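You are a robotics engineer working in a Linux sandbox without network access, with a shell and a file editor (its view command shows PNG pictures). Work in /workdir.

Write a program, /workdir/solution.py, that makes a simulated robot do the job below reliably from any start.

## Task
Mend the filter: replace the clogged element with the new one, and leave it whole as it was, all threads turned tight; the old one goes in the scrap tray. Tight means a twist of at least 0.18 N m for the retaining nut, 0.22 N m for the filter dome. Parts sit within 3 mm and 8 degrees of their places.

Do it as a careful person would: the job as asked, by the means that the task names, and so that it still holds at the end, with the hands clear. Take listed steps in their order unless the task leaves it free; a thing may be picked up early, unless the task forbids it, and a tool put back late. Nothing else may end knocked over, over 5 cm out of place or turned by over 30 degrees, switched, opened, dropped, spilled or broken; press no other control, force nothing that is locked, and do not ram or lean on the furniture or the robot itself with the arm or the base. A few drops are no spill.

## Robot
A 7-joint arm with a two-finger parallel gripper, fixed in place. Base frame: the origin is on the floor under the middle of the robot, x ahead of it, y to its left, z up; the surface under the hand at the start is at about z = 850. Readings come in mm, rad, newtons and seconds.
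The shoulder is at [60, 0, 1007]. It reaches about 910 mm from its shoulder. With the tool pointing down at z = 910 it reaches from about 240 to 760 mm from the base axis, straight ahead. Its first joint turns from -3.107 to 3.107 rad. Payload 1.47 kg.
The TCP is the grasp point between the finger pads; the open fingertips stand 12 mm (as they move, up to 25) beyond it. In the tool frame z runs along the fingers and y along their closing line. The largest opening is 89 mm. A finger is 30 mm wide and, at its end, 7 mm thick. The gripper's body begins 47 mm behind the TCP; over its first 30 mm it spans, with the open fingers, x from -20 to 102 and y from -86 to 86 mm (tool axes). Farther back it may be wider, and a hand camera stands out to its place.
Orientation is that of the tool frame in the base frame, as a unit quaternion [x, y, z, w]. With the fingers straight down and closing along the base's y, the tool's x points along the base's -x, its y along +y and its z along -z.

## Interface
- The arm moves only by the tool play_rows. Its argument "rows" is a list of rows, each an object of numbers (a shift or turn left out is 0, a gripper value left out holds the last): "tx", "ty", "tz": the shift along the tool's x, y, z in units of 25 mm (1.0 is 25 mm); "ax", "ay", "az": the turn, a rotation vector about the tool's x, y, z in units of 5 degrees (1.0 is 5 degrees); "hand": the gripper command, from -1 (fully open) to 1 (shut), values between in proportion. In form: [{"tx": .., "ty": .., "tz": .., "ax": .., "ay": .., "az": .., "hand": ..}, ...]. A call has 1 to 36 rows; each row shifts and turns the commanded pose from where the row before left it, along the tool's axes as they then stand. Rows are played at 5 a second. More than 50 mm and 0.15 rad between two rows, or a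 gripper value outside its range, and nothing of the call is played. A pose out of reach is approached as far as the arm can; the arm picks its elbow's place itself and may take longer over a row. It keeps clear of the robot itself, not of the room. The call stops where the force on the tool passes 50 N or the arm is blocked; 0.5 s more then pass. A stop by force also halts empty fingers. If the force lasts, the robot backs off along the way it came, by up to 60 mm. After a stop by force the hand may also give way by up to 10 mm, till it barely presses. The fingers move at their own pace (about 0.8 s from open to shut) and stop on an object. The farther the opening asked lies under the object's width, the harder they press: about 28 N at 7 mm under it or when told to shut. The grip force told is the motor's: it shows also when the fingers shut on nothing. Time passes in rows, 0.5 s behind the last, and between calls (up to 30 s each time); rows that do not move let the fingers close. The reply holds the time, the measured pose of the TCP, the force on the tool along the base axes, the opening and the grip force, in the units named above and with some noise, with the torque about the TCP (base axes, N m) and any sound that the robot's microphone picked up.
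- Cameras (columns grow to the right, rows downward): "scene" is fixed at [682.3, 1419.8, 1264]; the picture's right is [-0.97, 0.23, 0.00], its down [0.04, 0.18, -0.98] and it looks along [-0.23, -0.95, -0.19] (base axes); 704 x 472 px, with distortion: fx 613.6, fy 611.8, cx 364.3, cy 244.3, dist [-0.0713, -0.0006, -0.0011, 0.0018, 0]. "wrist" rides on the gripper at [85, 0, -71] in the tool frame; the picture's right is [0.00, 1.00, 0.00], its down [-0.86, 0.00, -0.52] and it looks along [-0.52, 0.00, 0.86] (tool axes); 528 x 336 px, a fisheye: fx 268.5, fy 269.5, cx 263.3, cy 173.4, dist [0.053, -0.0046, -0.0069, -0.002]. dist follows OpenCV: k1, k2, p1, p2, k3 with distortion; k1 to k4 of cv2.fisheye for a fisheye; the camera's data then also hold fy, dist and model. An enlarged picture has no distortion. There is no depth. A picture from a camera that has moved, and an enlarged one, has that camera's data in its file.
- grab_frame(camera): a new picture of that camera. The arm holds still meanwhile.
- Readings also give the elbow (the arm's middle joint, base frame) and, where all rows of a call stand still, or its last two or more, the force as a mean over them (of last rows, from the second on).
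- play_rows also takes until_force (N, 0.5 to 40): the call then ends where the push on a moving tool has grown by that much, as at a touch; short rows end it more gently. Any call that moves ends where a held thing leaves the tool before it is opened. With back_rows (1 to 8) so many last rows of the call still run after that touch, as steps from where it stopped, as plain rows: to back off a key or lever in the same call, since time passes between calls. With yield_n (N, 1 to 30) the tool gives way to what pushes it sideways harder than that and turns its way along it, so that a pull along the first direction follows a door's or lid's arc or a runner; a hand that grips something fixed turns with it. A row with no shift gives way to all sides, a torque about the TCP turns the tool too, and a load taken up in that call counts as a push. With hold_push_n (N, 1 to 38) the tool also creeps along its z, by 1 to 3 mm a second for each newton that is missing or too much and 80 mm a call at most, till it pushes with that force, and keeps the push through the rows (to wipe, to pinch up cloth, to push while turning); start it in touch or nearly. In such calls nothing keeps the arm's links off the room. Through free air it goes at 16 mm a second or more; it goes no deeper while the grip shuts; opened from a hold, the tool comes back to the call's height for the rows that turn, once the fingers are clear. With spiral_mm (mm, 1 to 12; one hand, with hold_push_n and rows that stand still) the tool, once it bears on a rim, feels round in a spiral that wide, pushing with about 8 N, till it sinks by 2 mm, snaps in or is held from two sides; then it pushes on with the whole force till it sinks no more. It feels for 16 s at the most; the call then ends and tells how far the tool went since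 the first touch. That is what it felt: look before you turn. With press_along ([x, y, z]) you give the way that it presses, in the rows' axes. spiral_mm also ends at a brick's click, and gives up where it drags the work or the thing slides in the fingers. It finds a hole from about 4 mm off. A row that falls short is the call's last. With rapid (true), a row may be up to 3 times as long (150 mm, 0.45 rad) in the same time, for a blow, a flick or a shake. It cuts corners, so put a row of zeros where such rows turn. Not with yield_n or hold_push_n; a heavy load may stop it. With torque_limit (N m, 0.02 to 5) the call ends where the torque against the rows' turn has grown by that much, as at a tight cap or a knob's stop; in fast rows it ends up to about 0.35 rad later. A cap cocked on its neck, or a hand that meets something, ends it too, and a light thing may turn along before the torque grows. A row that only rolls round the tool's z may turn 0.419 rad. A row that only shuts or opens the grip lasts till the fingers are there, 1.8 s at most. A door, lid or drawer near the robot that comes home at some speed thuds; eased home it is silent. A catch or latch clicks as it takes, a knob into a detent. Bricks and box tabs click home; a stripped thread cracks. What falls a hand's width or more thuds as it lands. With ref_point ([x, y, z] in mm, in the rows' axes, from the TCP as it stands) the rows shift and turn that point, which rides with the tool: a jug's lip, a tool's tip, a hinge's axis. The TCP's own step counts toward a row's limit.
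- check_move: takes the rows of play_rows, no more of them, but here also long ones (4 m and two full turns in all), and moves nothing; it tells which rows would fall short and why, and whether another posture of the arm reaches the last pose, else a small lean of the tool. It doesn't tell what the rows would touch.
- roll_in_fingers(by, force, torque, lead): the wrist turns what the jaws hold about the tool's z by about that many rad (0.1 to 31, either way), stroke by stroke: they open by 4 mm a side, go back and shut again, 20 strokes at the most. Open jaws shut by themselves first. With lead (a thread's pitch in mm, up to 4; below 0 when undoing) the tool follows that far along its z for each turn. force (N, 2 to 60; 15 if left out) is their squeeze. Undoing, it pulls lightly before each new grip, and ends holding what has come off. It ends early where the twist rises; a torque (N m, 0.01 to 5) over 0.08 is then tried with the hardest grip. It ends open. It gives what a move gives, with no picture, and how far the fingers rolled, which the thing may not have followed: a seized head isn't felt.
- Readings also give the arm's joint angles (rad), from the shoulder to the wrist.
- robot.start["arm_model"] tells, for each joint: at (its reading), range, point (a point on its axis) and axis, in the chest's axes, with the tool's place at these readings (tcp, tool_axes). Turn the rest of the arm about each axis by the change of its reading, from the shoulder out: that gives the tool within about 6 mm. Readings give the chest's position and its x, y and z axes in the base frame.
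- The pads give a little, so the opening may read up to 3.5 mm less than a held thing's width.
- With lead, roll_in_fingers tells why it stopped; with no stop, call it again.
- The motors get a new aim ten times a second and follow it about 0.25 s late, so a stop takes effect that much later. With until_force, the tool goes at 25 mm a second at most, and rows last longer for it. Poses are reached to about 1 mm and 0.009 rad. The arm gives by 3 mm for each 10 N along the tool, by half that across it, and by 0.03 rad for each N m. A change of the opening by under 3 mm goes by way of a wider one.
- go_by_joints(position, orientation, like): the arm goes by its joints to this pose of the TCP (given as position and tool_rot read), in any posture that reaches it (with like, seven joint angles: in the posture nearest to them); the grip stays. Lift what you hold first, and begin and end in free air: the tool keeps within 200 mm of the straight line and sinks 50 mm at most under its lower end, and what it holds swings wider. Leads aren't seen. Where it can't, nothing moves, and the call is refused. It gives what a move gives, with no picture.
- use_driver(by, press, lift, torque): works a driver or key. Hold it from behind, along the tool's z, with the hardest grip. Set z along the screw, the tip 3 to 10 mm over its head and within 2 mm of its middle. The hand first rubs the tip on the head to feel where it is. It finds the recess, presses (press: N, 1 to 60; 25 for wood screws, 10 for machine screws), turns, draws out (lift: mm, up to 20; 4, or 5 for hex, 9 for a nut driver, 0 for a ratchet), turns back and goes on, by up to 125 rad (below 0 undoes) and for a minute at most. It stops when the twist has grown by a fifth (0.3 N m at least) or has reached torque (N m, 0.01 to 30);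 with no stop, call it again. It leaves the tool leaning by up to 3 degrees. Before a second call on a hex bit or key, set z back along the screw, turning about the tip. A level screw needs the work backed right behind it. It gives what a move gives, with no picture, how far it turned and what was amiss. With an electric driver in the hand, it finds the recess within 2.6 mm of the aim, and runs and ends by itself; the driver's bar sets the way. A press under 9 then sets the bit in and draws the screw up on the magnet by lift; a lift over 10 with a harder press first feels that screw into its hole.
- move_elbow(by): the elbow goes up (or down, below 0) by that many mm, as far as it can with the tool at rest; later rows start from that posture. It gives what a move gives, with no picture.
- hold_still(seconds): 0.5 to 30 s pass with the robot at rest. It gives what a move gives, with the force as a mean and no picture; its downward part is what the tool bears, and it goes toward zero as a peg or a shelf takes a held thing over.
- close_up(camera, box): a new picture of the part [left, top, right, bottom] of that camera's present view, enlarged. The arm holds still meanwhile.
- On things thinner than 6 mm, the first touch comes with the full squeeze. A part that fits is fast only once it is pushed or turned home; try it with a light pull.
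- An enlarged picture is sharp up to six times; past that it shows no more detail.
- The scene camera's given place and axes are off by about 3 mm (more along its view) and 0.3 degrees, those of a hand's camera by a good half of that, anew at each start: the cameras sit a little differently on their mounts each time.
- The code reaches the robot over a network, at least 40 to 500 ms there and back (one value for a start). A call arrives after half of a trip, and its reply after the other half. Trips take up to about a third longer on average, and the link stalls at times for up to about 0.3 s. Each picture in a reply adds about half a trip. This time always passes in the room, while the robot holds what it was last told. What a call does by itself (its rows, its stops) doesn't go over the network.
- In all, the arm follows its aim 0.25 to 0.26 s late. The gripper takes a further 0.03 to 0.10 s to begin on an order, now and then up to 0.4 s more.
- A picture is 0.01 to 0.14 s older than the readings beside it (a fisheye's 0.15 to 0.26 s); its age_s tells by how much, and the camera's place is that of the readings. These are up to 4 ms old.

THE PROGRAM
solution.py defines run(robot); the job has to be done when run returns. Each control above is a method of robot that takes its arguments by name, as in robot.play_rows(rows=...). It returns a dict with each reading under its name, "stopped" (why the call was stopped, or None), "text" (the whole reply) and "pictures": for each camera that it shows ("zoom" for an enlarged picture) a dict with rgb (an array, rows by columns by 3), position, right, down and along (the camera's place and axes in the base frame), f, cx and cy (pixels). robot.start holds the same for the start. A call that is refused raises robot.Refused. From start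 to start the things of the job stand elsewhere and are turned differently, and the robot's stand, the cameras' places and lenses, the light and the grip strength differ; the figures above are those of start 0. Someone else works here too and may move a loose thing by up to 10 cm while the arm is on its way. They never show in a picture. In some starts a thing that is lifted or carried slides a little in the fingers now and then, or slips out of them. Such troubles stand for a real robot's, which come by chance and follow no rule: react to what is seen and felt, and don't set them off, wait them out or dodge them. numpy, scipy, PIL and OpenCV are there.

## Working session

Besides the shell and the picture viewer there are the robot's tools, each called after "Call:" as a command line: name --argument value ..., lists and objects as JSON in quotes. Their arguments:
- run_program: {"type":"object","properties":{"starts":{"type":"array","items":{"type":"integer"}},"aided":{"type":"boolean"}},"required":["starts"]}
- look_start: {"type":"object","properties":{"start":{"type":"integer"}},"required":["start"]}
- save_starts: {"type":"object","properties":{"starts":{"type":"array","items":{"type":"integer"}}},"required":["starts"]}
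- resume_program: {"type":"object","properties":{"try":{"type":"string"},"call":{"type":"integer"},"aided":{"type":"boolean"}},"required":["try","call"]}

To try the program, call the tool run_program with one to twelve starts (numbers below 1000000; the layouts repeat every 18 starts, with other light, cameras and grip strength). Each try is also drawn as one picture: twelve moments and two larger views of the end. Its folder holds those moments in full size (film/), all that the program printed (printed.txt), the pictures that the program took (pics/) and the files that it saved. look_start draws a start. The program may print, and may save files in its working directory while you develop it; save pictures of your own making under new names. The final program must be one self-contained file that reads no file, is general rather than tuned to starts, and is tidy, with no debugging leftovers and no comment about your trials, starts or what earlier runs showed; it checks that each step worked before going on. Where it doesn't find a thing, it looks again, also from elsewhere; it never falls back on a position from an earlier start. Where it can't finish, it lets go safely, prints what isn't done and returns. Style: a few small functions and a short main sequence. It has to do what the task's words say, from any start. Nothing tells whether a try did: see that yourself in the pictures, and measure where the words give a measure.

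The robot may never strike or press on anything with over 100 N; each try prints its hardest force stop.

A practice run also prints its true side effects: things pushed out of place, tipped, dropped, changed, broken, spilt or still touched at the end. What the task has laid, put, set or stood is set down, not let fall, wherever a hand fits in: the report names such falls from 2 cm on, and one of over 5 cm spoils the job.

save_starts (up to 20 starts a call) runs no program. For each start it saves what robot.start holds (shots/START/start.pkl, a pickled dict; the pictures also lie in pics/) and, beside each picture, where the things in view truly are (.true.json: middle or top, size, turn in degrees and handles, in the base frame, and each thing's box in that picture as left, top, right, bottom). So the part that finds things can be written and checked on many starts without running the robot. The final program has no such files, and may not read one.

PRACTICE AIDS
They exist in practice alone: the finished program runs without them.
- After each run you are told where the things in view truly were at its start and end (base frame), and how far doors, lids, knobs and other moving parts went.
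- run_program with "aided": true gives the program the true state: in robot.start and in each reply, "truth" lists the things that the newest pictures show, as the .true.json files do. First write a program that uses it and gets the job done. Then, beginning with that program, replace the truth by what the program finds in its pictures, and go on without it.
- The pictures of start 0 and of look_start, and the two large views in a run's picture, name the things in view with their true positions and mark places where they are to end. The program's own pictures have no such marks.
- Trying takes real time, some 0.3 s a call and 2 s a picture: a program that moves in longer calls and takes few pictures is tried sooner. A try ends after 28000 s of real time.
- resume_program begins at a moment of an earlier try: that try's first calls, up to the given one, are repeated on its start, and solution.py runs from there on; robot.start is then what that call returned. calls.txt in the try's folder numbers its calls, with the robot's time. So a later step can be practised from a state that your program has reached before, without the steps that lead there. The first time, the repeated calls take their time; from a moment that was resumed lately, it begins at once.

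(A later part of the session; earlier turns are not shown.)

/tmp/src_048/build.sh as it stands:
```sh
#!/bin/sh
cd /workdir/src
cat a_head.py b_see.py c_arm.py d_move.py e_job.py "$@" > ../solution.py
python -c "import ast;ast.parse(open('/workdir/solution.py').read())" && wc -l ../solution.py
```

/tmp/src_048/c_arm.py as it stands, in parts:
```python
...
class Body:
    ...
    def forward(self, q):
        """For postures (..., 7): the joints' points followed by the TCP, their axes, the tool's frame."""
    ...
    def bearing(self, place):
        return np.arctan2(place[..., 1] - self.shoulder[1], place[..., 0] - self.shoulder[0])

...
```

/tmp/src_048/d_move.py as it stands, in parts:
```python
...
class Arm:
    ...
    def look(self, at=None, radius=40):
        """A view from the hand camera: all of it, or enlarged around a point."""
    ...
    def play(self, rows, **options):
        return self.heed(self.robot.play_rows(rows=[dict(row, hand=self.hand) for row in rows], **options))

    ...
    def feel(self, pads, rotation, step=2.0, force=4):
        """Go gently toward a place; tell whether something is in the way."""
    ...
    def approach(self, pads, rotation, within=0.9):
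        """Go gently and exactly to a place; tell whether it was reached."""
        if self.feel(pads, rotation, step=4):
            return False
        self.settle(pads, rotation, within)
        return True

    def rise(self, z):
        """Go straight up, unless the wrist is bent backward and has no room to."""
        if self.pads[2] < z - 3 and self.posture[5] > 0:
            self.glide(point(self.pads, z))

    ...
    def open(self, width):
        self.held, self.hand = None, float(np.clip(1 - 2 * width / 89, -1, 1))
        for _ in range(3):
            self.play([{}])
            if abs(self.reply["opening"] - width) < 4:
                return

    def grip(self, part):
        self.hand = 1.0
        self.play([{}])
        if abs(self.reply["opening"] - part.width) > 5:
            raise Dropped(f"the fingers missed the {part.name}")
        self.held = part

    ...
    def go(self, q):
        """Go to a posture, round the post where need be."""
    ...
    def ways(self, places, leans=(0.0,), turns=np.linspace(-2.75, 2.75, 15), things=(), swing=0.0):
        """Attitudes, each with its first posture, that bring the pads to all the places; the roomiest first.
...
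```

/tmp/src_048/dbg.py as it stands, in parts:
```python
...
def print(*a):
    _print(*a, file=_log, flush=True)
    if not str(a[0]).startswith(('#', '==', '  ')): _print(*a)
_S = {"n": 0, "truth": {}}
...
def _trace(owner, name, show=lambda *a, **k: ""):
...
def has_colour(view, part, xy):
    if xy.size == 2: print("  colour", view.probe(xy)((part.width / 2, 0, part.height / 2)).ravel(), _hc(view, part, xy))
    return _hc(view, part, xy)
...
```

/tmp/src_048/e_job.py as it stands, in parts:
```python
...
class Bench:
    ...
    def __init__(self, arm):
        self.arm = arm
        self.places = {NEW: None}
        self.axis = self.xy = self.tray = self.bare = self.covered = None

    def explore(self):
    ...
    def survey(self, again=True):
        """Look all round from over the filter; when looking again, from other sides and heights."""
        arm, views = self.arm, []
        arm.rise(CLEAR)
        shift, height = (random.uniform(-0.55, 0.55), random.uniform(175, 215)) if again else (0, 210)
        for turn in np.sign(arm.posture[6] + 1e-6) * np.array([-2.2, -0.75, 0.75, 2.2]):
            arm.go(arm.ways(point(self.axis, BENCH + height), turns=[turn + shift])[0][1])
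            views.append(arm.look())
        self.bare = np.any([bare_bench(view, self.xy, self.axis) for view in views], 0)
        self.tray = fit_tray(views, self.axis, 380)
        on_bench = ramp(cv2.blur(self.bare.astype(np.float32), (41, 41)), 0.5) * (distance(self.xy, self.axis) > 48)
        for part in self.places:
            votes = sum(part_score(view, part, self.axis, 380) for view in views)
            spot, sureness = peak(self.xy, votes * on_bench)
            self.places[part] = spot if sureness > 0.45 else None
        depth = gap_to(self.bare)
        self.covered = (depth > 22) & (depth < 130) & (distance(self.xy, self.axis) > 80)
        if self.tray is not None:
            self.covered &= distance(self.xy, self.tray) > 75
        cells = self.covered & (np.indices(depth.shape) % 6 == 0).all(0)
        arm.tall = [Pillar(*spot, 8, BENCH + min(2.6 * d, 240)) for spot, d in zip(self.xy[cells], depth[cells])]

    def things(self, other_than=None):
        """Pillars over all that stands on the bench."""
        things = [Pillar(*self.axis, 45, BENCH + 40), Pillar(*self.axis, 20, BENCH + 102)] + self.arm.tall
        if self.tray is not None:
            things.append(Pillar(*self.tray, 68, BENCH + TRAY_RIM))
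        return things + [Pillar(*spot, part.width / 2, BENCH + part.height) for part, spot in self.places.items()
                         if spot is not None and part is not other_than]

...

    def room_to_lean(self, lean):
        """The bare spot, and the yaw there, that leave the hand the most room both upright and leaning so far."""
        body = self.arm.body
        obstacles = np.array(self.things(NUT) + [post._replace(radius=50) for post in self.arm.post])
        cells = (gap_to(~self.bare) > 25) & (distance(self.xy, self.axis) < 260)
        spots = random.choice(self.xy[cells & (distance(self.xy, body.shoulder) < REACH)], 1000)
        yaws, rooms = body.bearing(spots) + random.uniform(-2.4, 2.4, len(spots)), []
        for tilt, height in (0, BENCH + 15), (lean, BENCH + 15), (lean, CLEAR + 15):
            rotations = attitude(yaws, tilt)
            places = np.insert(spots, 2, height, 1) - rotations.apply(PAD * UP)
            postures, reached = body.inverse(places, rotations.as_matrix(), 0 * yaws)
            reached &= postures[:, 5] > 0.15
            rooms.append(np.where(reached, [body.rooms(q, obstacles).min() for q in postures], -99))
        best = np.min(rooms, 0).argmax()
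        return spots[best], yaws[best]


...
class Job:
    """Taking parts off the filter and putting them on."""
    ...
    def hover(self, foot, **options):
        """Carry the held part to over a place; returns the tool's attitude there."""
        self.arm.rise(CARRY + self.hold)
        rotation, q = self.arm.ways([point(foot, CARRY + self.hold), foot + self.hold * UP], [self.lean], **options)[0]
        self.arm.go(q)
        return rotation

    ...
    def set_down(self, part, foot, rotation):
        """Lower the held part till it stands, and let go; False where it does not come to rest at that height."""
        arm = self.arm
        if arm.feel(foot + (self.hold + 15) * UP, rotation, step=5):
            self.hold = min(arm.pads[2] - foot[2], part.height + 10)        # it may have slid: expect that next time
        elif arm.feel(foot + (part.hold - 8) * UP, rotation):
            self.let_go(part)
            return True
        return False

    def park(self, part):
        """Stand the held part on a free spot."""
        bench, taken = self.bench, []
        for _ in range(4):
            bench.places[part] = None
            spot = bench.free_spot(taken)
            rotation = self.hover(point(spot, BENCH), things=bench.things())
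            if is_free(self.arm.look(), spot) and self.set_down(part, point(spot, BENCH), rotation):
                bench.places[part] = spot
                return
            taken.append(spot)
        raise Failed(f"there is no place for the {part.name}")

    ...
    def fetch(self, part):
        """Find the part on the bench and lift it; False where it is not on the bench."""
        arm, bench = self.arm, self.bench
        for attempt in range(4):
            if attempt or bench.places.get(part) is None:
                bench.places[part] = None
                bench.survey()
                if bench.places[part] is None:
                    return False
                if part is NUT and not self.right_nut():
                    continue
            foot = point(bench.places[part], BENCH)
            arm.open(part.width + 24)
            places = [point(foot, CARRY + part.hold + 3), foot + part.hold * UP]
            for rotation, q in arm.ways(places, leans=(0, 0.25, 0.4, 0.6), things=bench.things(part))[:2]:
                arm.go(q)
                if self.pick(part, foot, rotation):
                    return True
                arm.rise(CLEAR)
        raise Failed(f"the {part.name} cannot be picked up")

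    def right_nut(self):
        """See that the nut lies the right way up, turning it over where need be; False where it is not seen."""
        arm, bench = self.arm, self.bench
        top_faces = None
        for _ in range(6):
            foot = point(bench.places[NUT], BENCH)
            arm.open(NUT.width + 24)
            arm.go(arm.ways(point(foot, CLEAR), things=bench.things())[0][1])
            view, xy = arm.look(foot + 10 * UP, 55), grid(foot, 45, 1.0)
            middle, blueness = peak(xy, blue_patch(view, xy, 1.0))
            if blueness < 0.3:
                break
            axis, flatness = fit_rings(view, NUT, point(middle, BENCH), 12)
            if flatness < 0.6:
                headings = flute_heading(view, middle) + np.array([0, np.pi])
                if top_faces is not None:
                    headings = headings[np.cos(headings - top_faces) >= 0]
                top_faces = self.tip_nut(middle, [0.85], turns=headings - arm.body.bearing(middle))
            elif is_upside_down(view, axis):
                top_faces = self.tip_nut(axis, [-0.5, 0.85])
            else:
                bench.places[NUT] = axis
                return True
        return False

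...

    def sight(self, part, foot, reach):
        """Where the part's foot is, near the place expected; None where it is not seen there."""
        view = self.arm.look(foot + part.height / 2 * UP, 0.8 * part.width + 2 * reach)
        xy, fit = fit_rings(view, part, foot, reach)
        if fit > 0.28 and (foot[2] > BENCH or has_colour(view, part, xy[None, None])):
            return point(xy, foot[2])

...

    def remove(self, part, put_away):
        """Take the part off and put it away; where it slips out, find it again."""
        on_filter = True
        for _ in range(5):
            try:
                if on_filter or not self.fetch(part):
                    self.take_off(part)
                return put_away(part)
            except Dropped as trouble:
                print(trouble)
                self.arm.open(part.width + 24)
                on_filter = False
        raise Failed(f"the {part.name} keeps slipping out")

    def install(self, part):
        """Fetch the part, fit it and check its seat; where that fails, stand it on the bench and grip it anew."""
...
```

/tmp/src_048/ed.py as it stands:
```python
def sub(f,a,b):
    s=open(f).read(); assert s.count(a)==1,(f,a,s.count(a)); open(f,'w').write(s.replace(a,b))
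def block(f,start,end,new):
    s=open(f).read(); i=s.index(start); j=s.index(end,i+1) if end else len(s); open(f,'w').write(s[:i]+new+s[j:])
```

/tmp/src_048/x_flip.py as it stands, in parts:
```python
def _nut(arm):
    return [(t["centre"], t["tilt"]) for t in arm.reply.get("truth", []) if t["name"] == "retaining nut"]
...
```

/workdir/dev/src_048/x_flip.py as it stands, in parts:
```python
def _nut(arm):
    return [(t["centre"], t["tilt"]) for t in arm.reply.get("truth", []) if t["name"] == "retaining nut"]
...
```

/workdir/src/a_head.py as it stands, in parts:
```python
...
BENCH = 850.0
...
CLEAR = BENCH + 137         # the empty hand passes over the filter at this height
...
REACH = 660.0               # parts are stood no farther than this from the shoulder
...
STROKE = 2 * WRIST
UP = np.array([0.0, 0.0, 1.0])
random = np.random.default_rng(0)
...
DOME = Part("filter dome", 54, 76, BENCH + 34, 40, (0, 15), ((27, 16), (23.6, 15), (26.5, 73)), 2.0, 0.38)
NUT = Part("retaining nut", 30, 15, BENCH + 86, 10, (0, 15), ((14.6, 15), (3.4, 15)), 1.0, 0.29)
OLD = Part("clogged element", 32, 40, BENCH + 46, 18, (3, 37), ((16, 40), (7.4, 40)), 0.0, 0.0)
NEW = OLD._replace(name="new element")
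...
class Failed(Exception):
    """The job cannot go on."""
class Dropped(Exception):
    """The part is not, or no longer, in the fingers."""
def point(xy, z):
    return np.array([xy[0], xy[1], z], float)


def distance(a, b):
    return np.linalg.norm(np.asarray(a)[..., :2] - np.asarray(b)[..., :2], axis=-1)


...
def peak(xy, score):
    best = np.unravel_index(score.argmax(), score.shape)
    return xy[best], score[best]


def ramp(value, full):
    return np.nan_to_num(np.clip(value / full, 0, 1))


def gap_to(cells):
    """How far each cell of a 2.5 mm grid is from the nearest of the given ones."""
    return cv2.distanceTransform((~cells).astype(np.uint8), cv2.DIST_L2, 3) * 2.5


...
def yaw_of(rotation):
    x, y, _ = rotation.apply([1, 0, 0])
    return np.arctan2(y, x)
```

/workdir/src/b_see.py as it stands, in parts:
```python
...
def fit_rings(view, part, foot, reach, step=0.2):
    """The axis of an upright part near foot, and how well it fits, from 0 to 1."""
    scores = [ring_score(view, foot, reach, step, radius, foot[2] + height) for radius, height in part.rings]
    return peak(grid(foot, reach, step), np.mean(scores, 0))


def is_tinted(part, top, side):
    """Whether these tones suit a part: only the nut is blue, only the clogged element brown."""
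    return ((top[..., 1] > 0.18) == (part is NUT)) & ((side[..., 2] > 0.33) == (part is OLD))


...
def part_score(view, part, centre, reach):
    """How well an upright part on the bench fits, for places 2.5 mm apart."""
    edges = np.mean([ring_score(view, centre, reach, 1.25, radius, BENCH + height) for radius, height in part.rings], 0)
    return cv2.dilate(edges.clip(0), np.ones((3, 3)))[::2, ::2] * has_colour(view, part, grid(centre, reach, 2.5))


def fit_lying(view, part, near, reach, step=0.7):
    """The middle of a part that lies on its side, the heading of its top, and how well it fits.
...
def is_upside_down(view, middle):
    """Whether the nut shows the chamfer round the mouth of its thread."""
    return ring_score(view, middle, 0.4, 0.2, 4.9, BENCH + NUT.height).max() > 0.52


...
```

View /tmp/m.png

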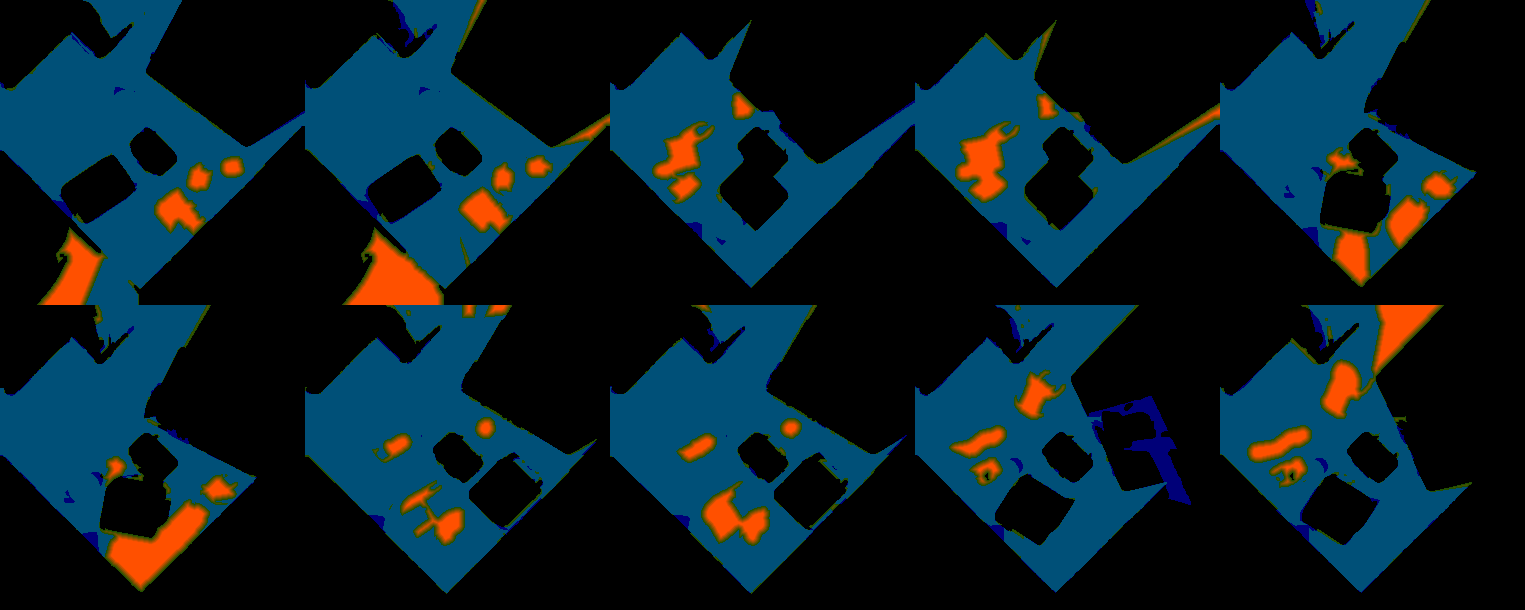

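```bash
cd /workdir/src; cat > /tmp/e.py <<'E'
import sys; sys.path.insert(0,'/workdir/src')
from ed import *
f='e_job.py'
sub(f,'''        self.places = {NEW: None}
        self.axis = self.xy = self.tray = self.bare = self.covered = None
''','''        self.places, self.votes = {NEW: None}, {}
        self.axis = self.xy = self.tray = self.bare = self.covered = None
        self.once_bare = False
''')
sub(f,'''        for part in self.places:
            votes = sum(part_score(view, part, self.axis, 380) for view in views)
            spot, sureness = peak(self.xy, votes * on_bench)
            self.places[part] = spot if sureness > 0.45 else None
''','''        self.once_bare |= self.bare
        strays = ramp(gap_to(self.bare | ~self.once_bare), 20) / 2
        for part in self.places:
            votes = sum(part_score(view, part, self.axis, 380) for view in views)
            spot, sureness = peak(self.xy, votes * on_bench)
            self.places[part] = spot if sureness > 0.45 else None
            self.votes[part] = (votes + strays) * on_bench
            self.once_bare |= distance(self.xy, spot) < 35
''')
sub(f,'''    def things(self, other_than=None):''','''    def likely_places(self, part):
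        """Where a part of this kind seemed to stand in the last survey, or something had come to lie."""
        votes = self.votes[part] * (distance(self.xy, self.arm.body.shoulder) < REACH + 100)
        for other, spot in self.places.items():
            if other is not part and spot is not None:
                votes *= distance(self.xy, spot) > other.width / 2 + 12
        for _ in range(5):
            spot, sureness = peak(self.xy, votes)
            if sureness > 0.45:
                yield spot
            votes *= distance(self.xy, spot) > 40

    def things(self, other_than=None):''')
sub(f,'def room_to_lean(self, lean):','def room_to_lean(self, part, lean):')
sub(f,'self.things(NUT) + [post','self.things(part) + [post')
sub(f,'(gap_to(~self.bare) > 25) &','(gap_to(~self.bare) > 18 + part.height / 2) &')
sub(f,'foot + (part.hold - 8) * UP','foot + (min(part.hold, self.hold) - 8) * UP')
sub(f,'''                bench.places[part] = None
                bench.survey()
                if bench.places[part] is None:
                    return False
                if part is NUT and not self.right_nut():
                    continue
''','''                bench.places[part] = None
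                bench.survey()
                if not any(self.stand_up(part, spot) for spot in bench.likely_places(part)):
                    return False
''')
sub(f,"arm.ways(places, leans=(0, 0.25, 0.4, 0.6), things=bench.things(part))","arm.ways(places, LEANS, things=bench.things(part))")
sub('a_head.py',"UP = np.array","LEANS = 0, 0.25, 0.4, 0.6   # the hand may lean so far to reach a part\nUP = np.array")
block(f,'    def right_nut(self):','    def sight(self','''    def spy(self, part, spot):
        """Look closely round a spot: the part's middle, and how it rests; None for both where it is not there.

        It rests "upright", "upside down", or on its side, and then the heading of its top is given.
        """
        arm = self.arm
        arm.go(arm.ways(point(spot, CLEAR), LEANS, things=self.bench.things())[0][1])
        view = arm.look(point(spot, BENCH + 15), 50 + part.height / 2)
        axis, standing = fit_rings(view, part, point(spot, BENCH), 45, 0.3)
        middle, heading, lying = fit_lying(view, part, spot, 45)
        if standing > max(0.4, lying) and has_colour(view, part, axis[None, None]):
            return axis, "upside down" if part is NUT and is_upside_down(view, axis) else "upright"
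        return (middle, heading) if lying > (0.18 if part is DOME else 0.33) else (None, None)

    def stand_up(self, part, spot):
        """See that the part near a spot is upright, turning it over where need be; False where it is not there."""
        top_faces = None
        self.arm.open(part.width + 24)
        for _ in range(6):
            spot, rest = self.spy(part, spot)
            self.bench.places[part] = spot
            if rest in ("upright", None):
                return spot is not None
            if rest == "upside down":
                spot, top_faces = self.tip(part, spot, [-0.5, 0.85])
                continue
            yaws = np.array([rest] if part is DOME else [rest, rest + np.pi])
            if part is NUT and top_faces is not None:
                yaws = yaws[np.cos(yaws - top_faces) >= 0]
            leans = [0.85] if part is NUT else [-0.5, 0.85]
            spot, top_faces = self.tip(part, spot, leans, turns=yaws - self.arm.body.bearing(spot))
        raise Failed(f"the {part.name} does not stay upright")

    def tip(self, part, spot, leans, **options):
        """Give a part a quarter turn; returns its new spot, and the yaw that what was its underside now faces.

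        It is gripped across and set down with the tool leaning forward. Where it needs more of a turn than that
        to fall the right way, it is first gripped anew with the tool leaning back.
        """
        arm, bench = self.arm, self.bench
        self.lean, self.hold = 0.0, min(part.hold, part.width / 2)
        rotation = self.hover(point(spot, BENCH), things=bench.things(part), **options)
        for lean in leans:
            arm.open(part.width + 24)
            if not arm.approach(point(spot, BENCH + self.hold), rotation):
                raise Dropped(f"something is in the way of the toppled {part.name}")
            arm.grip(part)
            self.swing(part, spot, yaw_of(rotation), 0.0)
            spot, yaw = bench.room_to_lean(part, lean)
            self.swing(part, spot, yaw, 0.0)
            if not self.set_down(part, point(spot, BENCH), self.swing(part, spot, yaw, max(lean, 0.0))):
                raise Failed(f"there is no room to turn the {part.name} over")
            bench.places[part] = spot
            rotation = self.swing(part, spot, yaw, min(lean, 0.0))
        return spot, yaw

    def swing(self, part, spot, yaw, lean):
        """Hover over a spot with the tool at this yaw and lean, for a part that lies or, leaning forward, stands."""
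        hold = part.hold if lean > 0 else min(part.hold, part.width / 2)
        self.lean, self.hold = lean, max(hold, 10 + 15 * abs(np.sin(lean)))
        return self.hover(point(spot, BENCH), turns=[yaw - self.arm.body.bearing(spot)])

''')
sub(f,'''    def remove(self, part, put_away):''','''    def is_scrapped(self):
        """Whether the clogged element is seen in the tray."""
        self.arm.rise(CLEAR)
        spot = None if self.bench.tray is None else self.spy(OLD, self.bench.tray)[0]
        return spot is not None and distance(spot, self.bench.tray) < 55

    def remove(self, part, put_away):''')
sub(f,'''                on_filter = False
''','''                on_filter = False
                if part is OLD and self.is_scrapped():
                    return self.bench.places.pop(OLD, None)
''')
block('dbg.py','def _nut(arm):',None,'''def _nut(arm, part=NUT):
    return [(t["centre"], t["tilt"]) for t in arm.reply.get("truth", []) if t["name"] == part.name]
_qt = Job.tip
def _qt2(self, part, spot, lean, **k):
    print("== tip", part.name, spot, lean, k, "truth", _nut(self.arm, part))
    r = _qt(self, part, spot, lean, **k); print("tip", part.name[:7], len(lean), "call", _S["n"], "tilt", [t[1] for t in _nut(self.arm, part)]); return r
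Job.tip = _qt2
_trace(_G, "is_upside_down", lambda r, *a: r)
_trace(_G, "fit_lying", lambda r, *a: r)
_trace(Job, "spy", lambda r, *a: r)
_trace(Job, "is_scrapped", lambda r, *a: r)
_trace(Bench, "room_to_lean", lambda r, *a: r)
''')
E
python /tmp/e.py
cat > x_topple.py <<'E'
def _topple(job, part):
    arm, bench = job.arm, job.bench
    bench.places[part] = None
    spot, yaw = bench.room_to_lean(part, 0.85)
    turns = [yaw - arm.body.bearing(spot)]
    job.lean = 0.0
    job.hover(point(spot, BENCH), turns=turns)
    job.lean = 0.85
    job.hold += 10
    rotation = job.hover(point(spot, BENCH), turns=turns)
    arm.feel(point(spot, BENCH + job.hold + 8), rotation, step=5)
    arm.open(part.width + 24); arm.play([{}] * 3)
    arm.rise(CLEAR + 20)
    job.lean = 0.0
    job.hover(point(spot, BENCH), turns=turns)
_scrap = Job.scrap
def _scrap2(self, part):
    if not _S.get("old"):
        _S["old"] = 1; _topple(self, part); raise Dropped("harness toppled the old one")
    _scrap(self, part)
Job.scrap = _scrap2
_install = Job.install
def _inst(self, part):
    try:
        if part is NUT:
            self.arm.open(54); self.bench.survey()
            self.tip(NUT, self.spy(NUT, self.bench.places[NUT])[0], [-0.5, 0.85])
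        elif self.fetch(part):
            self.bench.places[part] = None
            _topple(self, part)
    except Dropped as e: print("harness:", e); self.arm.open(part.width + 24)
    self.bench.places[part] = None
    _install(self, part)
Job.install = _inst
E
awk 'length>120' [a-e]_*.py; ./build.sh dbg.py x_topple.py
```

```text
1218 ../solution.pyTraceback (most recent call last):
  File "/tmp/e.py", line 128, in <module>
    block('dbg.py','def _nut(arm):',None,'''def _nut(arm, part=NUT):
    ~~~~~^^^^^^^^^^^^^^^^^^^^^^^^^^^^^^^^^^^^^^^^^^^^^^^^^^^^^^^^^^^
        return [(t["centre"], t["tilt"]) for t in arm.reply.get("truth", []) if t["name"] == part.name]
        ^^^^^^^^^^^^^^^^^^^^^^^^^^^^^^^^^^^^^^^^^^^^^^^^^^^^^^^^^^^^^^^^^^^^^^^^^^^^^^^^^^^^^^^^^^^^^^^
    ...<9 lines>...
    _trace(Bench, "room_to_lean", lambda r, *a: r)
    ^^^^^^^^^^^^^^^^^^^^^^^^^^^^^^^^^^^^^^^^^^^^^^
    ''')
    ^^^^
  File "/workdir/src/ed.py", line 4, in block
    s=open(f).read(); i=s.index(start); j=s.index(end,i+1) if end else len(s); open(f,'w').write(s[:i]+new+s[j:])
                        ~~~~~~~^^^^^^^
ValueError: substring not found
```

Call:
run_program --starts '[2,3,4,5,120,243]' --aided true

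```text
start 2: the program ran to its end; ended at 713 s after 339 calls; force stops 0; side effects: none; picture: runs/050_start2/film.png
truly, at the start (base frame, mm): new element middle [629.0, 427.0, 870.0], turned 125.0 degrees; retaining nut middle [566.0, 325.0, 943.0], turned -135.0 degrees; filter dome middle [566.0, 325.0, 922.0], turned -135.0 degrees; clogged element middle [566.0, 325.0, 916.0], turned -135.0 degrees; vac scrap top [484.0, 216.0, 854.0], turned -135.0 degrees; scrap tray middle [484.0, 216.0, 864.0], turned -135.0 degrees
truly, at the end (base frame, mm): new element middle [629.0, 427.0, 870.0], turned 125.0 degrees; retaining nut middle [404.0, 387.0, 857.0], turned -84.0 degrees; filter dome middle [492.0, 401.0, 888.0], turned 53.0 degrees; clogged element middle [624.0, 262.0, 870.0], turned 88.0 degrees; vac scrap top [484.0, 216.0, 854.0], turned -135.0 degrees; scrap tray middle [484.0, 216.0, 864.0], turned -135.0 degrees; leaflet middle [723.0, 155.0, 983.0], turned -119.0 degrees
harness toppled the old one
something is in the way of the toppled clogged element
the fingers missed the clogged element
the fingers missed the clogged element
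the fingers missed the clogged element
Stopped: the clogged element keeps slipping out. Not done: put the clogged element in the tray; fit the new element; screw the nut on; screw the dome on.

start 3: the program ran to its end; ended at 713 s after 343 calls; force stops 0; side effects: none; picture: runs/050_start3/film.png
truly, at the start (base frame, mm): new element middle [602.0, 435.0, 870.0], turned 121.0 degrees; retaining nut middle [601.0, 290.0, 943.0], turned -135.0 degrees; filter dome middle [601.0, 290.0, 922.0], turned -135.0 degrees; clogged element middle [601.0, 290.0, 916.0], turned -135.0 degrees; vac scrap top [477.0, 380.0, 854.0], turned 122.0 degrees; leaflet middle [741.0, 140.0, 983.0], turned -131.0 degrees; scrap tray middle [477.0, 380.0, 864.0], turned 122.0 degrees
truly, at the end (base frame, mm): new element middle [602.0, 435.0, 870.0], turned 121.0 degrees; retaining nut middle [523.0, 150.0, 857.0], turned -38.0 degrees; filter dome middle [493.0, 232.0, 888.0], turned 61.0 degrees; clogged element middle [583.0, 180.0, 870.0], turned 63.0 degrees; vac scrap top [477.0, 380.0, 854.0], turned 122.0 degrees; scrap tray middle [477.0, 380.0, 864.0], turned 122.0 degrees; leaflet middle [741.0, 140.0, 983.0], turned -131.0 degrees
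harness toppled the old one
the fingers missed the clogged element
the fingers missed the clogged element
the fingers missed the clogged element
the fingers missed the clogged element
Stopped: the clogged element keeps slipping out. Not done: put the clogged element in the tray; fit the new element; screw the nut on; screw the dome on.

start 4: the program ran to its end; ended at 1341 s after 643 calls; force stops 0; side effects: none; picture: runs/050_start4/film.png
truly, at the start (base frame, mm): new element middle [683.0, 319.0, 870.0], turned -7.0 degrees; retaining nut middle [566.0, 255.0, 943.0], turned -135.0 degrees; filter dome middle [566.0, 255.0, 922.0], turned -135.0 degrees; clogged element middle [566.0, 255.0, 916.0], turned -135.0 degrees; vac scrap top [480.0, 381.0, 854.0], turned 34.0 degrees; leaflet middle [753.0, 88.0, 983.0], turned -127.0 degrees; scrap tray middle [480.0, 381.0, 864.0], turned 34.0 degrees
truly, at the end (base frame, mm): new element middle [566.0, 255.0, 916.0], turned 172.0 degrees; retaining nut middle [566.0, 255.0, 943.0], turned 145.0 degrees; filter dome middle [566.0, 255.0, 922.0], turned -36.0 degrees; clogged element middle [481.0, 380.0, 874.0], turned 48.0 degrees; vac scrap top [480.0, 381.0, 854.0], turned 34.0 degrees; scrap tray middle [480.0, 381.0, 864.0], turned 34.0 degrees; leaflet middle [753.0, 88.0, 983.0], turned -127.0 degrees
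harness toppled the old one
The filter is mended.

start 5: the program ran to its end; ended at 634 s after 285 calls; force stops 0; side effects: none; picture: runs/050_start5/film.png
truly, at the start (base frame, mm): new element middle [244.0, 415.0, 870.0], turned 132.0 degrees; retaining nut middle [424.0, 325.0, 943.0], turned -135.0 degrees; filter dome middle [424.0, 325.0, 922.0], turned -135.0 degrees; clogged element middle [424.0, 325.0, 916.0], turned -135.0 degrees; vac scrap top [327.0, 350.0, 854.0], turned 135.0 degrees; leaflet middle [574.0, 227.0, 983.0], turned -134.0 degrees
truly, at the end (base frame, mm): new element middle [244.0, 415.0, 870.0], turned 132.0 degrees; retaining nut middle [327.0, 498.0, 857.0], turned -106.0 degrees; filter dome middle [406.0, 485.0, 888.0], turned 70.0 degrees; clogged element middle [365.0, 522.0, 866.0], turned 136.0 degrees; vac scrap top [327.0, 350.0, 854.0], turned 135.0 degrees; scrap tray middle [327.0, 350.0, 864.0], turned 135.0 degrees; leaflet middle [574.0, 227.0, 983.0], turned -134.0 degrees
the retaining nut slipped out
harness toppled the old one
the fingers missed the clogged element
the fingers missed the clogged element
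something is in the way of the toppled clogged element
the fingers missed the clogged element
Stopped: the clogged element keeps slipping out. Not done: put the clogged element in the tray; fit the new element; screw the nut on; screw the dome on.

start 120: the program ran to its end; ended at 615 s after 303 calls; force stops 0; side effects: none; picture: runs/050_start120/film.png
truly, at the start (base frame, mm): new element middle [545.0, 394.0, 870.0], turned 75.0 degrees; retaining nut middle [530.0, 290.0, 943.0], turned -135.0 degrees; filter dome middle [530.0, 290.0, 922.0], turned -135.0 degrees; clogged element middle [530.0, 290.0, 916.0], turned -135.0 degrees; vac scrap top [449.0, 180.0, 854.0], turned -135.0 degrees
truly, at the end (base frame, mm): new element middle [545.0, 394.0, 870.0], turned 75.0 degrees; retaining nut middle [359.0, 274.0, 857.0], turned -13.0 degrees; filter dome middle [428.0, 326.0, 888.0], turned 60.0 degrees; clogged element middle [578.0, 211.0, 870.0], turned 63.0 degrees; vac scrap top [449.0, 180.0, 854.0], turned -135.0 degrees; scrap tray middle [449.0, 180.0, 864.0], turned -135.0 degrees; leaflet middle [703.0, 97.0, 983.0], turned -121.0 degrees
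harness toppled the old one
the fingers missed the clogged element
the fingers missed the clogged element
the fingers missed the clogged element
the fingers missed the clogged element
Stopped: the clogged element keeps slipping out. Not done: put the clogged element in the tray; fit the new element; screw the nut on; screw the dome on.

start 243: the program ran to its end; ended at 1401 s after 585 calls; force stops 0; side effects: none; picture: runs/050_start243/film.png
truly, at the start (base frame, mm): new element middle [383.0, 485.0, 870.0], turned 68.0 degrees; retaining nut middle [424.0, 325.0, 943.0], turned -135.0 degrees; filter dome middle [424.0, 325.0, 922.0], turned -135.0 degrees; clogged element middle [424.0, 325.0, 916.0], turned -135.0 degrees; vac scrap top [302.0, 409.0, 854.0], turned 147.0 degrees; scrap tray middle [302.0, 409.0, 864.0], turned 147.0 degrees
truly, at the end (base frame, mm): new element middle [425.0, 325.0, 916.0], turned 128.0 degrees; retaining nut middle [424.0, 325.0, 943.0], turned -116.0 degrees; filter dome middle [424.0, 325.0, 922.0], turned -108.0 degrees; clogged element middle [303.0, 409.0, 874.0], turned -162.0 degrees; vac scrap top [302.0, 409.0, 854.0], turned 147.0 degrees; leaflet middle [524.0, 161.0, 983.0], turned -155.0 degrees; scrap tray middle [302.0, 409.0, 864.0], turned 147.0 degrees
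harness toppled the old one
The filter is mended.
```

```bash
cd /workdir/src; cat >> dbg.py <<'E'
def _nut(arm, part=NUT):
    return [(t["centre"], t["tilt"]) for t in arm.reply.get("truth", []) if t["name"] == part.name]
_qt = Job.tip
def _qt2(self, part, spot, lean, **k):
    print("== tip", part.name, spot, lean, k, "truth", _nut(self.arm, part))
    r = _qt(self, part, spot, lean, **k); print("tip", part.name[:7], len(lean), "call", _S["n"], "tilt", [t[1] for t in _nut(self.arm, part)]); return r
Job.tip = _qt2
_trace(_G, "is_upside_down", lambda r, *a: r)
_trace(_G, "fit_lying", lambda r, *a: r)
_trace(Job, "spy", lambda r, *a: r)
_trace(Job, "is_scrapped", lambda r, *a: r)
_trace(Bench, "room_to_lean", lambda r, *a: r)
E
cd ../runs; for s in 3 120 2 5; do echo "--- $s"; sed -n '/harness toppled/,$p' 050_start$s/log.txt | grep -v -E '^#|fit_tray|== (survey|detour)|-> detour' | head -24 | cut -c1-170; done
```

```text
--- 3
harness toppled the old one
  -> fit_rings clogged element foot [482.94 375.61 850.  ] d [-36.3 -30.3] fit 0.21
== fetch clogged element
  -> survey {'new element': array([603.44, 434.61]), 'filter dome': array([495.94, 229.61]), 'retaining nut': array([523.44, 149.61]), 'clogged element': None}
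  -> fit_rings clogged element foot [400.94 252.11 850.  ] d [  6.9 -19.2] fit 0.28
      TRUTH clogged element [401.0, 246.0, 991.0] tilt 90
      TRUTH clogged element [496.0, 226.0, 993.0] tilt 89
      TRUTH clogged element [586.0, 183.0, 990.0] tilt 90
== set_down clogged element
      TRUTH clogged element [585.0, 183.0, 880.0] tilt 90
  -> set_down clogged element True
      TRUTH clogged element [585.0, 181.0, 990.0] tilt 90
      TRUTH clogged element [586.0, 182.0, 990.0] tilt 62
      TRUTH clogged element [586.0, 189.0, 994.0] tilt 37
      TRUTH clogged element [590.0, 186.0, 996.0] tilt 13
== set_down clogged element
      TRUTH clogged element [589.0, 185.0, 886.0] tilt 13
      TRUTH clogged element [583.0, 180.0, 870.0] tilt 0
  -> set_down clogged element True
  -> fit_rings clogged element foot [588.44 184.61 850.  ] d [-6.  -5.1] fit 0.77
  colour [ 3.78 -0.31  0.33] [[False]]
  -> fetch clogged element False
the fingers missed the clogged element
  -> fit_rings clogged element foot [478.94 377.61 850.  ] d [-42.6  15.3] fit 0.24
--- 120
harness toppled the old one
  -> fit_rings clogged element foot [449.87 181.9  850.  ] d [-32.4  19.8] fit 0.22
== fetch clogged element
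  -> survey {'new element': array([544.87, 394.9 ]), 'filter dome': array([427.37, 324.9 ]), 'retaining nut': array([359.87, 272.4 ]), 'clogged element': None}
  -> fit_rings clogged element foot [474.87 489.9  850.  ] d [  3.9 -45. ] fit 0.21
      TRUTH clogged element [486.0, 452.0, 992.0] tilt 90
      TRUTH clogged element [526.0, 324.0, 991.0] tilt 84
      TRUTH clogged element [567.0, 198.0, 991.0] tilt 90
== set_down clogged element
      TRUTH clogged element [566.0, 200.0, 880.0] tilt 90
  -> set_down clogged element True
      TRUTH clogged element [567.0, 199.0, 992.0] tilt 90
      TRUTH clogged element [567.0, 198.0, 992.0] tilt 62
      TRUTH clogged element [567.0, 199.0, 1156.0] tilt 61
      TRUTH clogged element [583.0, 219.0, 991.0] tilt 61
      TRUTH clogged element [583.0, 218.0, 997.0] tilt 13
== set_down clogged element
      TRUTH clogged element [584.0, 220.0, 887.0] tilt 13
      TRUTH clogged element [578.0, 211.0, 870.0] tilt 0
  -> set_down clogged element True
  -> fit_rings clogged element foot [582.37 217.4  850.  ] d [-5.1 -6.6] fit 0.79
  colour [ 3.9  -0.27  0.31] [[False]]
  -> fit_rings clogged element foot [479.87 449.9  850.  ] d [ 40.2 -36.3] fit 0.06
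  -> fetch clogged element False
--- 2
harness toppled the old one
  -> fit_rings clogged element foot [485.56 217.23 850.  ] d [-37.5  10.2] fit 0.21
== fetch clogged element
  -> survey {'new element': array([628.06, 425.23]), 'filter dome': array([490.56, 400.23]), 'retaining nut': array([410.56, 332.73]), 'clogged element': None}
  -> fit_rings clogged element foot [443.06 330.23 850.  ] d [-37.8  12.3] fit 0.27
something is in the way of the toppled clogged element
  -> fit_rings clogged element foot [485.56 217.23 850.  ] d [-30.   17.4] fit 0.22
== fetch clogged element
== pick clogged element
  -> fit_rings clogged element foot [450.76 328.13 850.  ] d [-13.    9.4] fit 0.27
  -> pick clogged element False
== pick clogged element
  -> fit_rings clogged element foot [450.76 328.13 850.  ] d [-12.8  -3. ] fit 0.25
  -> pick clogged element False
  -> survey {'new element': array([628.06, 425.23]), 'filter dome': array([493.06, 400.23]), 'retaining nut': array([410.56, 332.73]), 'clogged element': None}
  -> fit_rings clogged element foot [533.06 215.23 850.  ] d [12.9 42.6] fit 0.24
  -> fit_rings clogged element foot [448.06 322.73 850.  ] d [42.  41.7] fit 0.27
      TRUTH retaining nut [404.0, 387.0, 857.0] tilt 0
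      TRUTH clogged element [452.0, 327.0, 991.0] tilt 90
      TRUTH clogged element [600.0, 248.0, 990.0] tilt 90
== set_down clogged element
      TRUTH clogged element [601.0, 248.0, 880.0] tilt 90
  -> set_down clogged element True
      TRUTH clogged element [600.0, 249.0, 989.0] tilt 90
--- 5
harness toppled the old one
  -> fit_rings clogged element foot [328.14 349.81 850.  ] d [-44.7  -3.6] fit 0.23
== fetch clogged element
  -> survey {'new element': array([246.64, 415.81]), 'filter dome': array([416.64, 465.81]), 'retaining nut': array([326.64, 498.31]), 'clogged element': None}
  -> fit_rings clogged element foot [391.64 580.81 850.  ] d [-28.2 -44.1] fit 0.21
  -> fetch clogged element False
the fingers missed the clogged element
  -> fit_rings clogged element foot [328.14 349.81 850.  ] d [-38.1   4.5] fit 0.20
== fetch clogged element
  -> survey {'new element': array([246.64, 415.81]), 'filter dome': array([416.64, 465.81]), 'retaining nut': array([326.64, 498.31]), 'clogged element': None}
  -> fit_rings clogged element foot [279.14 305.81 850.  ] d [-6.9 22.5] fit 0.28
  -> fit_rings clogged element foot [389.14 575.81 850.  ] d [-20.7 -43.8] fit 0.18
  -> fetch clogged element False
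the fingers missed the clogged element
  -> fit_rings clogged element foot [328.14 349.81 850.  ] d [-39.9   3.9] fit 0.21
== fetch clogged element
  -> survey {'new element': array([244.14, 415.81]), 'filter dome': array([406.64, 483.31]), 'retaining nut': array([326.64, 498.31]), 'clogged element': None}
  -> fit_rings clogged element foot [304.14 288.31 850.  ] d [0.9 1.8] fit 0.25
  -> fit_rings clogged element foot [384.14 553.31 850.  ] d [-33.9 -32.4] fit 0.23
something is in the way of the toppled clogged element
  -> fit_rings clogged element foot [328.14 349.81 850.  ] d [ 33.3 -44.1] fit 0.24
== fetch clogged element
== pick clogged element
  -> fit_rings clogged element foot [365.24 522.51 850.  ] d [-14.  -3.] fit 0.24
```

```bash
cd /workdir/runs; python - <<'E'
import re,glob,collections,numpy as np
D=collections.defaultdict(list)
for f in glob.glob('0[345][0-9]_*/log.txt'):
    L=open(f).read().split('\n')
    for i,l in enumerate(L):
        if l.startswith('  colour'):
            g=re.match(r'  -> fit_rings (.*) foot',L[i-1])
            if g: D[g[1]].append([float(x) for x in re.search(r'\[([^\]]*)\]',l)[1].split()])
for k,v in D.items(): v=np.array(v); print(k,len(v),'red',np.round(np.nanpercentile(v[:,2],[0,5,50,95,99,100]),2))
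E
grep -n -B14 "something is in the way" 050_start2/log.txt | cut -c1-200 | head -18; grep -n -B12 "TRUTH retaining nut .404" 050_start2/log.txt | cut -c1-200; grep -E "TRUTH (clog|ret|filter)" 050_start5/log.txt | tail -12;  grep -B7 "something is in the way" 050_start5/log.txt | cut -c1-200
```

```text
new element 116 red [-0.06 -0.04  0.02  0.12  0.23  0.25]
retaining nut 113 red [-0.86 -0.8  -0.44 -0.15 -0.09  0.09]
filter dome 92 red [-0.04 -0.04 -0.01  0.01  0.02  0.02]
clogged element 34 red [-0.02 -0.01  0.33  0.39  0.4   0.4 ]
243-#180 go_b0  t381.3 [565.9, 325.2, 1077.1] y-179 l[0 4] F[-0.2, 0.2, 0.7] T-0.04 o55.6 g0.1 j7 -2.58 sw -0.02 room 119 
244-#181 grab_frame
245-  -> fit_tray [485.56 217.23]
246-  -> survey {'new element': array([628.06, 425.23]), 'filter dome': array([490.56, 400.23]), 'retaining nut': array([410.56, 332.73]), 'clogged element': None}
247-#182 play1  t390.2 [565.9, 325.6, 1076.7] y-179 l[0 4] F[0.38, -0.09, -0.25] T0.0 o55.6 g0.1 j7 -2.58 sw -0.02 room 119 
248-#183 go_b0  t394.6 [522.2, 317.9, 1024.2] y153 l[-83  38] F[-0.7, 0.6, -0.1] T0.01 o55.6 g0.1 j7 -1.96 sw -0.28 room 153 
249-#184 go_b0  t396.2 [443.0, 330.1, 1002.5] y130 l[-1 -2] F[0.4, 0.2, -0.3] T0.04 o55.6 g0.2 j7 -1.35 sw -0.33 room 103 
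250-#185 close_up
251-  -> fit_rings clogged element foot [443.06 330.23 850.  ] d [-37.8  12.3] fit 0.27
252-#186 play2  t397.9 [442.8, 330.5, 1007.2] y131 l[-3 -1] F[-0.1, 0.4, -0.4] T0.01 o55.6 g0.1 j7 -1.35 sw -0.33 room 102 
253-#187 go_b0  t400.5 [450.9, 328.5, 1006.9] y45 l[-4  0] F[-0.4, 0.4, 0.1] T-0.01 o55.6 g0.1 j7 0.12 sw -0.32 room 107 
254-#188 play1  t401.3 [450.9, 328.5, 1006.8] y45 l[-4  0] F[0.1, -0.14, 0.25] T0.02 o55.6 g0.0 j7 0.12 sw -0.32 room 108 
255-#189 play33 {'until_force': 4} t408.6 [451.4, 327.6, 886.8] y45 l[2 1] F[-0.6, -0.9, 0.5] T0.01 o55.6 g0.1 j7 0.24 sw -0.40 room 122 stopped in row 33: the force on the tool changed by as much as 
256-#190 play3 {'until_force': 4} t409.7 [451.6, 327.3, 886.7] y45 l[2 1] F[-1.0, -0.1, 1.5] T0.02 o55.6 g0.0 j7 0.24 sw -0.40 room 122 stopped in row 2: the force on the tool changed by as much as wa
257:something is in the way of the toppled clogged element
291-#213 play1  t454.5 [565.9, 325.6, 1080.2] y-84 l[0 3] F[0.08, 0.02, -0.01] T-0.02 o55.6 g0.1 j7 2.02 sw 0.01 room 114 
292-#214 go_b0  t456.6 [533.4, 215.6, 1003.0] y-88 l[-1 -1] F[-0.1, -0.1, 0.1] T0.04 o55.6 g0.0 j7 1.96 sw 0.01 room 157 
293-#215 close_up
294-  -> fit_rings clogged element foot [533.06 215.23 850.  ] d [12.9 42.6] fit 0.24
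295-#216 play1  t458.1 [533.4, 215.6, 1002.9] y-88 l[-3  0] F[-0.16, 0.33, 0.05] T0.0 o55.6 g0.1 j7 1.96 sw 0.01 room 157 
296-#217 go_b0  t460.9 [449.2, 322.0, 1002.7] y-73 l[1 2] F[0.2, -0.3, -0.6] T-0.01 o55.6 g0.1 j7 1.97 sw -0.01 room 77 
297-#218 close_up
298-  -> fit_rings clogged element foot [448.06 322.73 850.  ] d [42.  41.7] fit 0.27
299-#219 play2  t463.4 [447.8, 322.3, 1006.5] y-73 l[1 2] F[-0.7, 0.0, 0.0] T0.02 o55.6 g0.2 j7 1.97 sw -0.01 room 77 
300-#220 go_b0  t466.7 [451.3, 326.8, 1006.8] y45 l[0 0] F[-0.5, -0.1, -1.0] T0.0 o55.6 g0.1 j7 -0.09 sw -0.00 room 76 
301-#221 play1  t467.6 [451.3, 326.9, 1006.6] y45 l[0 0] F[-0.2, -0.08, 0.11] T-0.05 o55.6 g0.1 j7 -0.09 sw -0.00 room 76 
302-#222 play33 {'until_force': 4} t474.9 [451.4, 327.0, 882.6] y45 l[0 0] F[0.3, 1.0, -0.9] T0.02 o55.6 g0.1 j7 -0.08 sw -0.01 room 76 
303:      TRUTH retaining nut [404.0, 387.0, 857.0] tilt 0
      TRUTH retaining nut [424.0, 326.0, 983.0] tilt 0
      TRUTH retaining nut [508.0, 454.0, 857.0] tilt 0
      TRUTH filter dome [393.0, 491.0, 888.0] tilt 0
      TRUTH retaining nut [507.0, 455.0, 982.0] tilt 0
      TRUTH retaining nut [418.0, 478.0, 983.0] tilt 3
      TRUTH retaining nut [330.0, 501.0, 983.0] tilt 0
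      TRUTH retaining nut [330.0, 501.0, 872.0] tilt 0
      TRUTH clogged element [424.0, 325.0, 994.0] tilt 0
      TRUTH clogged element [364.0, 540.0, 995.0] tilt 0
      TRUTH clogged element [363.0, 540.0, 1004.0] tilt 49
      TRUTH clogged element [364.0, 540.0, 887.0] tilt 49
      TRUTH clogged element [365.0, 522.0, 866.0] tilt 90
#242 close_up
  -> fit_rings clogged element foot [384.14 553.31 850.  ] d [-33.9 -32.4] fit 0.23
#243 play2  t546.1 [383.7, 553.1, 1006.6] y-143 l[ 3 -3] F[0.3, -0.6, 0.1] T0.0 o56.0 g0.1 j7 -2.60 sw -0.36 room 116 
#244 go_b0  t547.4 [364.9, 522.1, 1006.5] y-135 l[3 3] F[-0.4, -1.2, 0.2] T0.03 o56.0 g0.1 j7 -2.71 sw -0.34 room 134 
#245 play1  t548.4 [365.2, 522.4, 1006.9] y-135 l[1 3] F[-0.08, -0.13, -0.26] T-0.02 o56.0 g0.0 j7 -2.71 sw -0.34 room 134 
#246 play33 {'until_force': 4} t552.6 [365.2, 523.4, 947.5] y-135 l[2 1] F[0.1, -0.4, 1.5] T0.02 o56.5 g0.2 j7 -2.68 sw -0.34 room 139 stopped in row 18: the force on the tool changed by as much as wa
#247 play18 {'until_force': 4} t554.0 [364.9, 523.1, 947.5] y-135 l[7 3] F[-0.9, -1.2, 2.2] T0.01 o56.5 g0.3 j7 -2.68 sw -0.34 room 139 stopped in row 3: the force on the tool changed by as much as wa
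something is in the way of the toppled clogged element
```

```bash
cd /workdir/src; cat > /tmp/e.py <<'E'
import sys; sys.path.insert(0,'/workdir/src')
from ed import *
sub('b_see.py',"& ((side[..., 2] > 0.33) == (part is OLD))","& (side[..., 2] > 0.2 if part is OLD else side[..., 2] < 0.35)")
f='e_job.py'
block(f,'    def stand_up(self','    def tip(self','''    def stand_up(self, part, spot):
        """See that the part near a spot is upright, making room and turning it over; False where it is not there."""
        places, top_faces = self.bench.places, None
        for _ in range(8):
            self.arm.open(part.width + 24)
            places[part], rest = self.spy(part, spot)
            if rest in ("upright", None):
                return rest is not None
            spot = places[part]
            near = [other for other, place in places.items()
                    if other is not part and place is not None and distance(place, spot) < 75]
            if near and self.fetch(near[0]):
                self.park(near[0])
            elif rest == "upside down":
                spot, top_faces = self.tip(part, spot, [-0.5, 0.85])
            else:
                yaws = np.array([rest] if part is DOME else [rest, rest + np.pi])
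                if part is NUT and top_faces is not None:
                    yaws = yaws[np.cos(yaws - top_faces) >= 0]
                leans = [0.85] if part is NUT else [-0.5, 0.85]
                spot, top_faces = self.tip(part, spot, leans, turns=yaws - self.arm.body.bearing(spot))
        raise Failed(f"the {part.name} does not stay upright")

''')
sub(f,'''        self.arm.rise(CLEAR)
        spot = None if self.bench.tray''','''        spot = None if self.bench.tray''')
sub(f,'''                print(trouble)
                self.arm.open(part.width + 24)
                on_filter = False
                if part is OLD and self.is_scrapped():
                    return self.bench.places.pop(OLD, None)
''','''                self.lose(part, trouble)
                on_filter = False
                if part is OLD and self.is_scrapped():
                    return self.bench.places.pop(OLD)
''')
sub(f,'''                print(trouble)
                self.arm.open(part.width + 24)
                self.bench.places[part] = None
''','''                self.lose(part, trouble)
''')
sub(f,'''    def remove(self, part, put_away):''','''    def lose(self, part, trouble):
        """Take the hand clear after a slip or a miss; the part will have to be looked for."""
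        print(f"Trying again: {trouble}.")
        self.arm.open(max(part.width + 24, self.arm.reply["opening"]))
        self.arm.rise(CLEAR)
        self.bench.places[part] = None

    def remove(self, part, put_away):''')
E
python /tmp/e.py; awk 'length>120' [a-e]_*.py; ./build.sh dbg.py x_topple.py
```

```text
1237 ../solution.py
```

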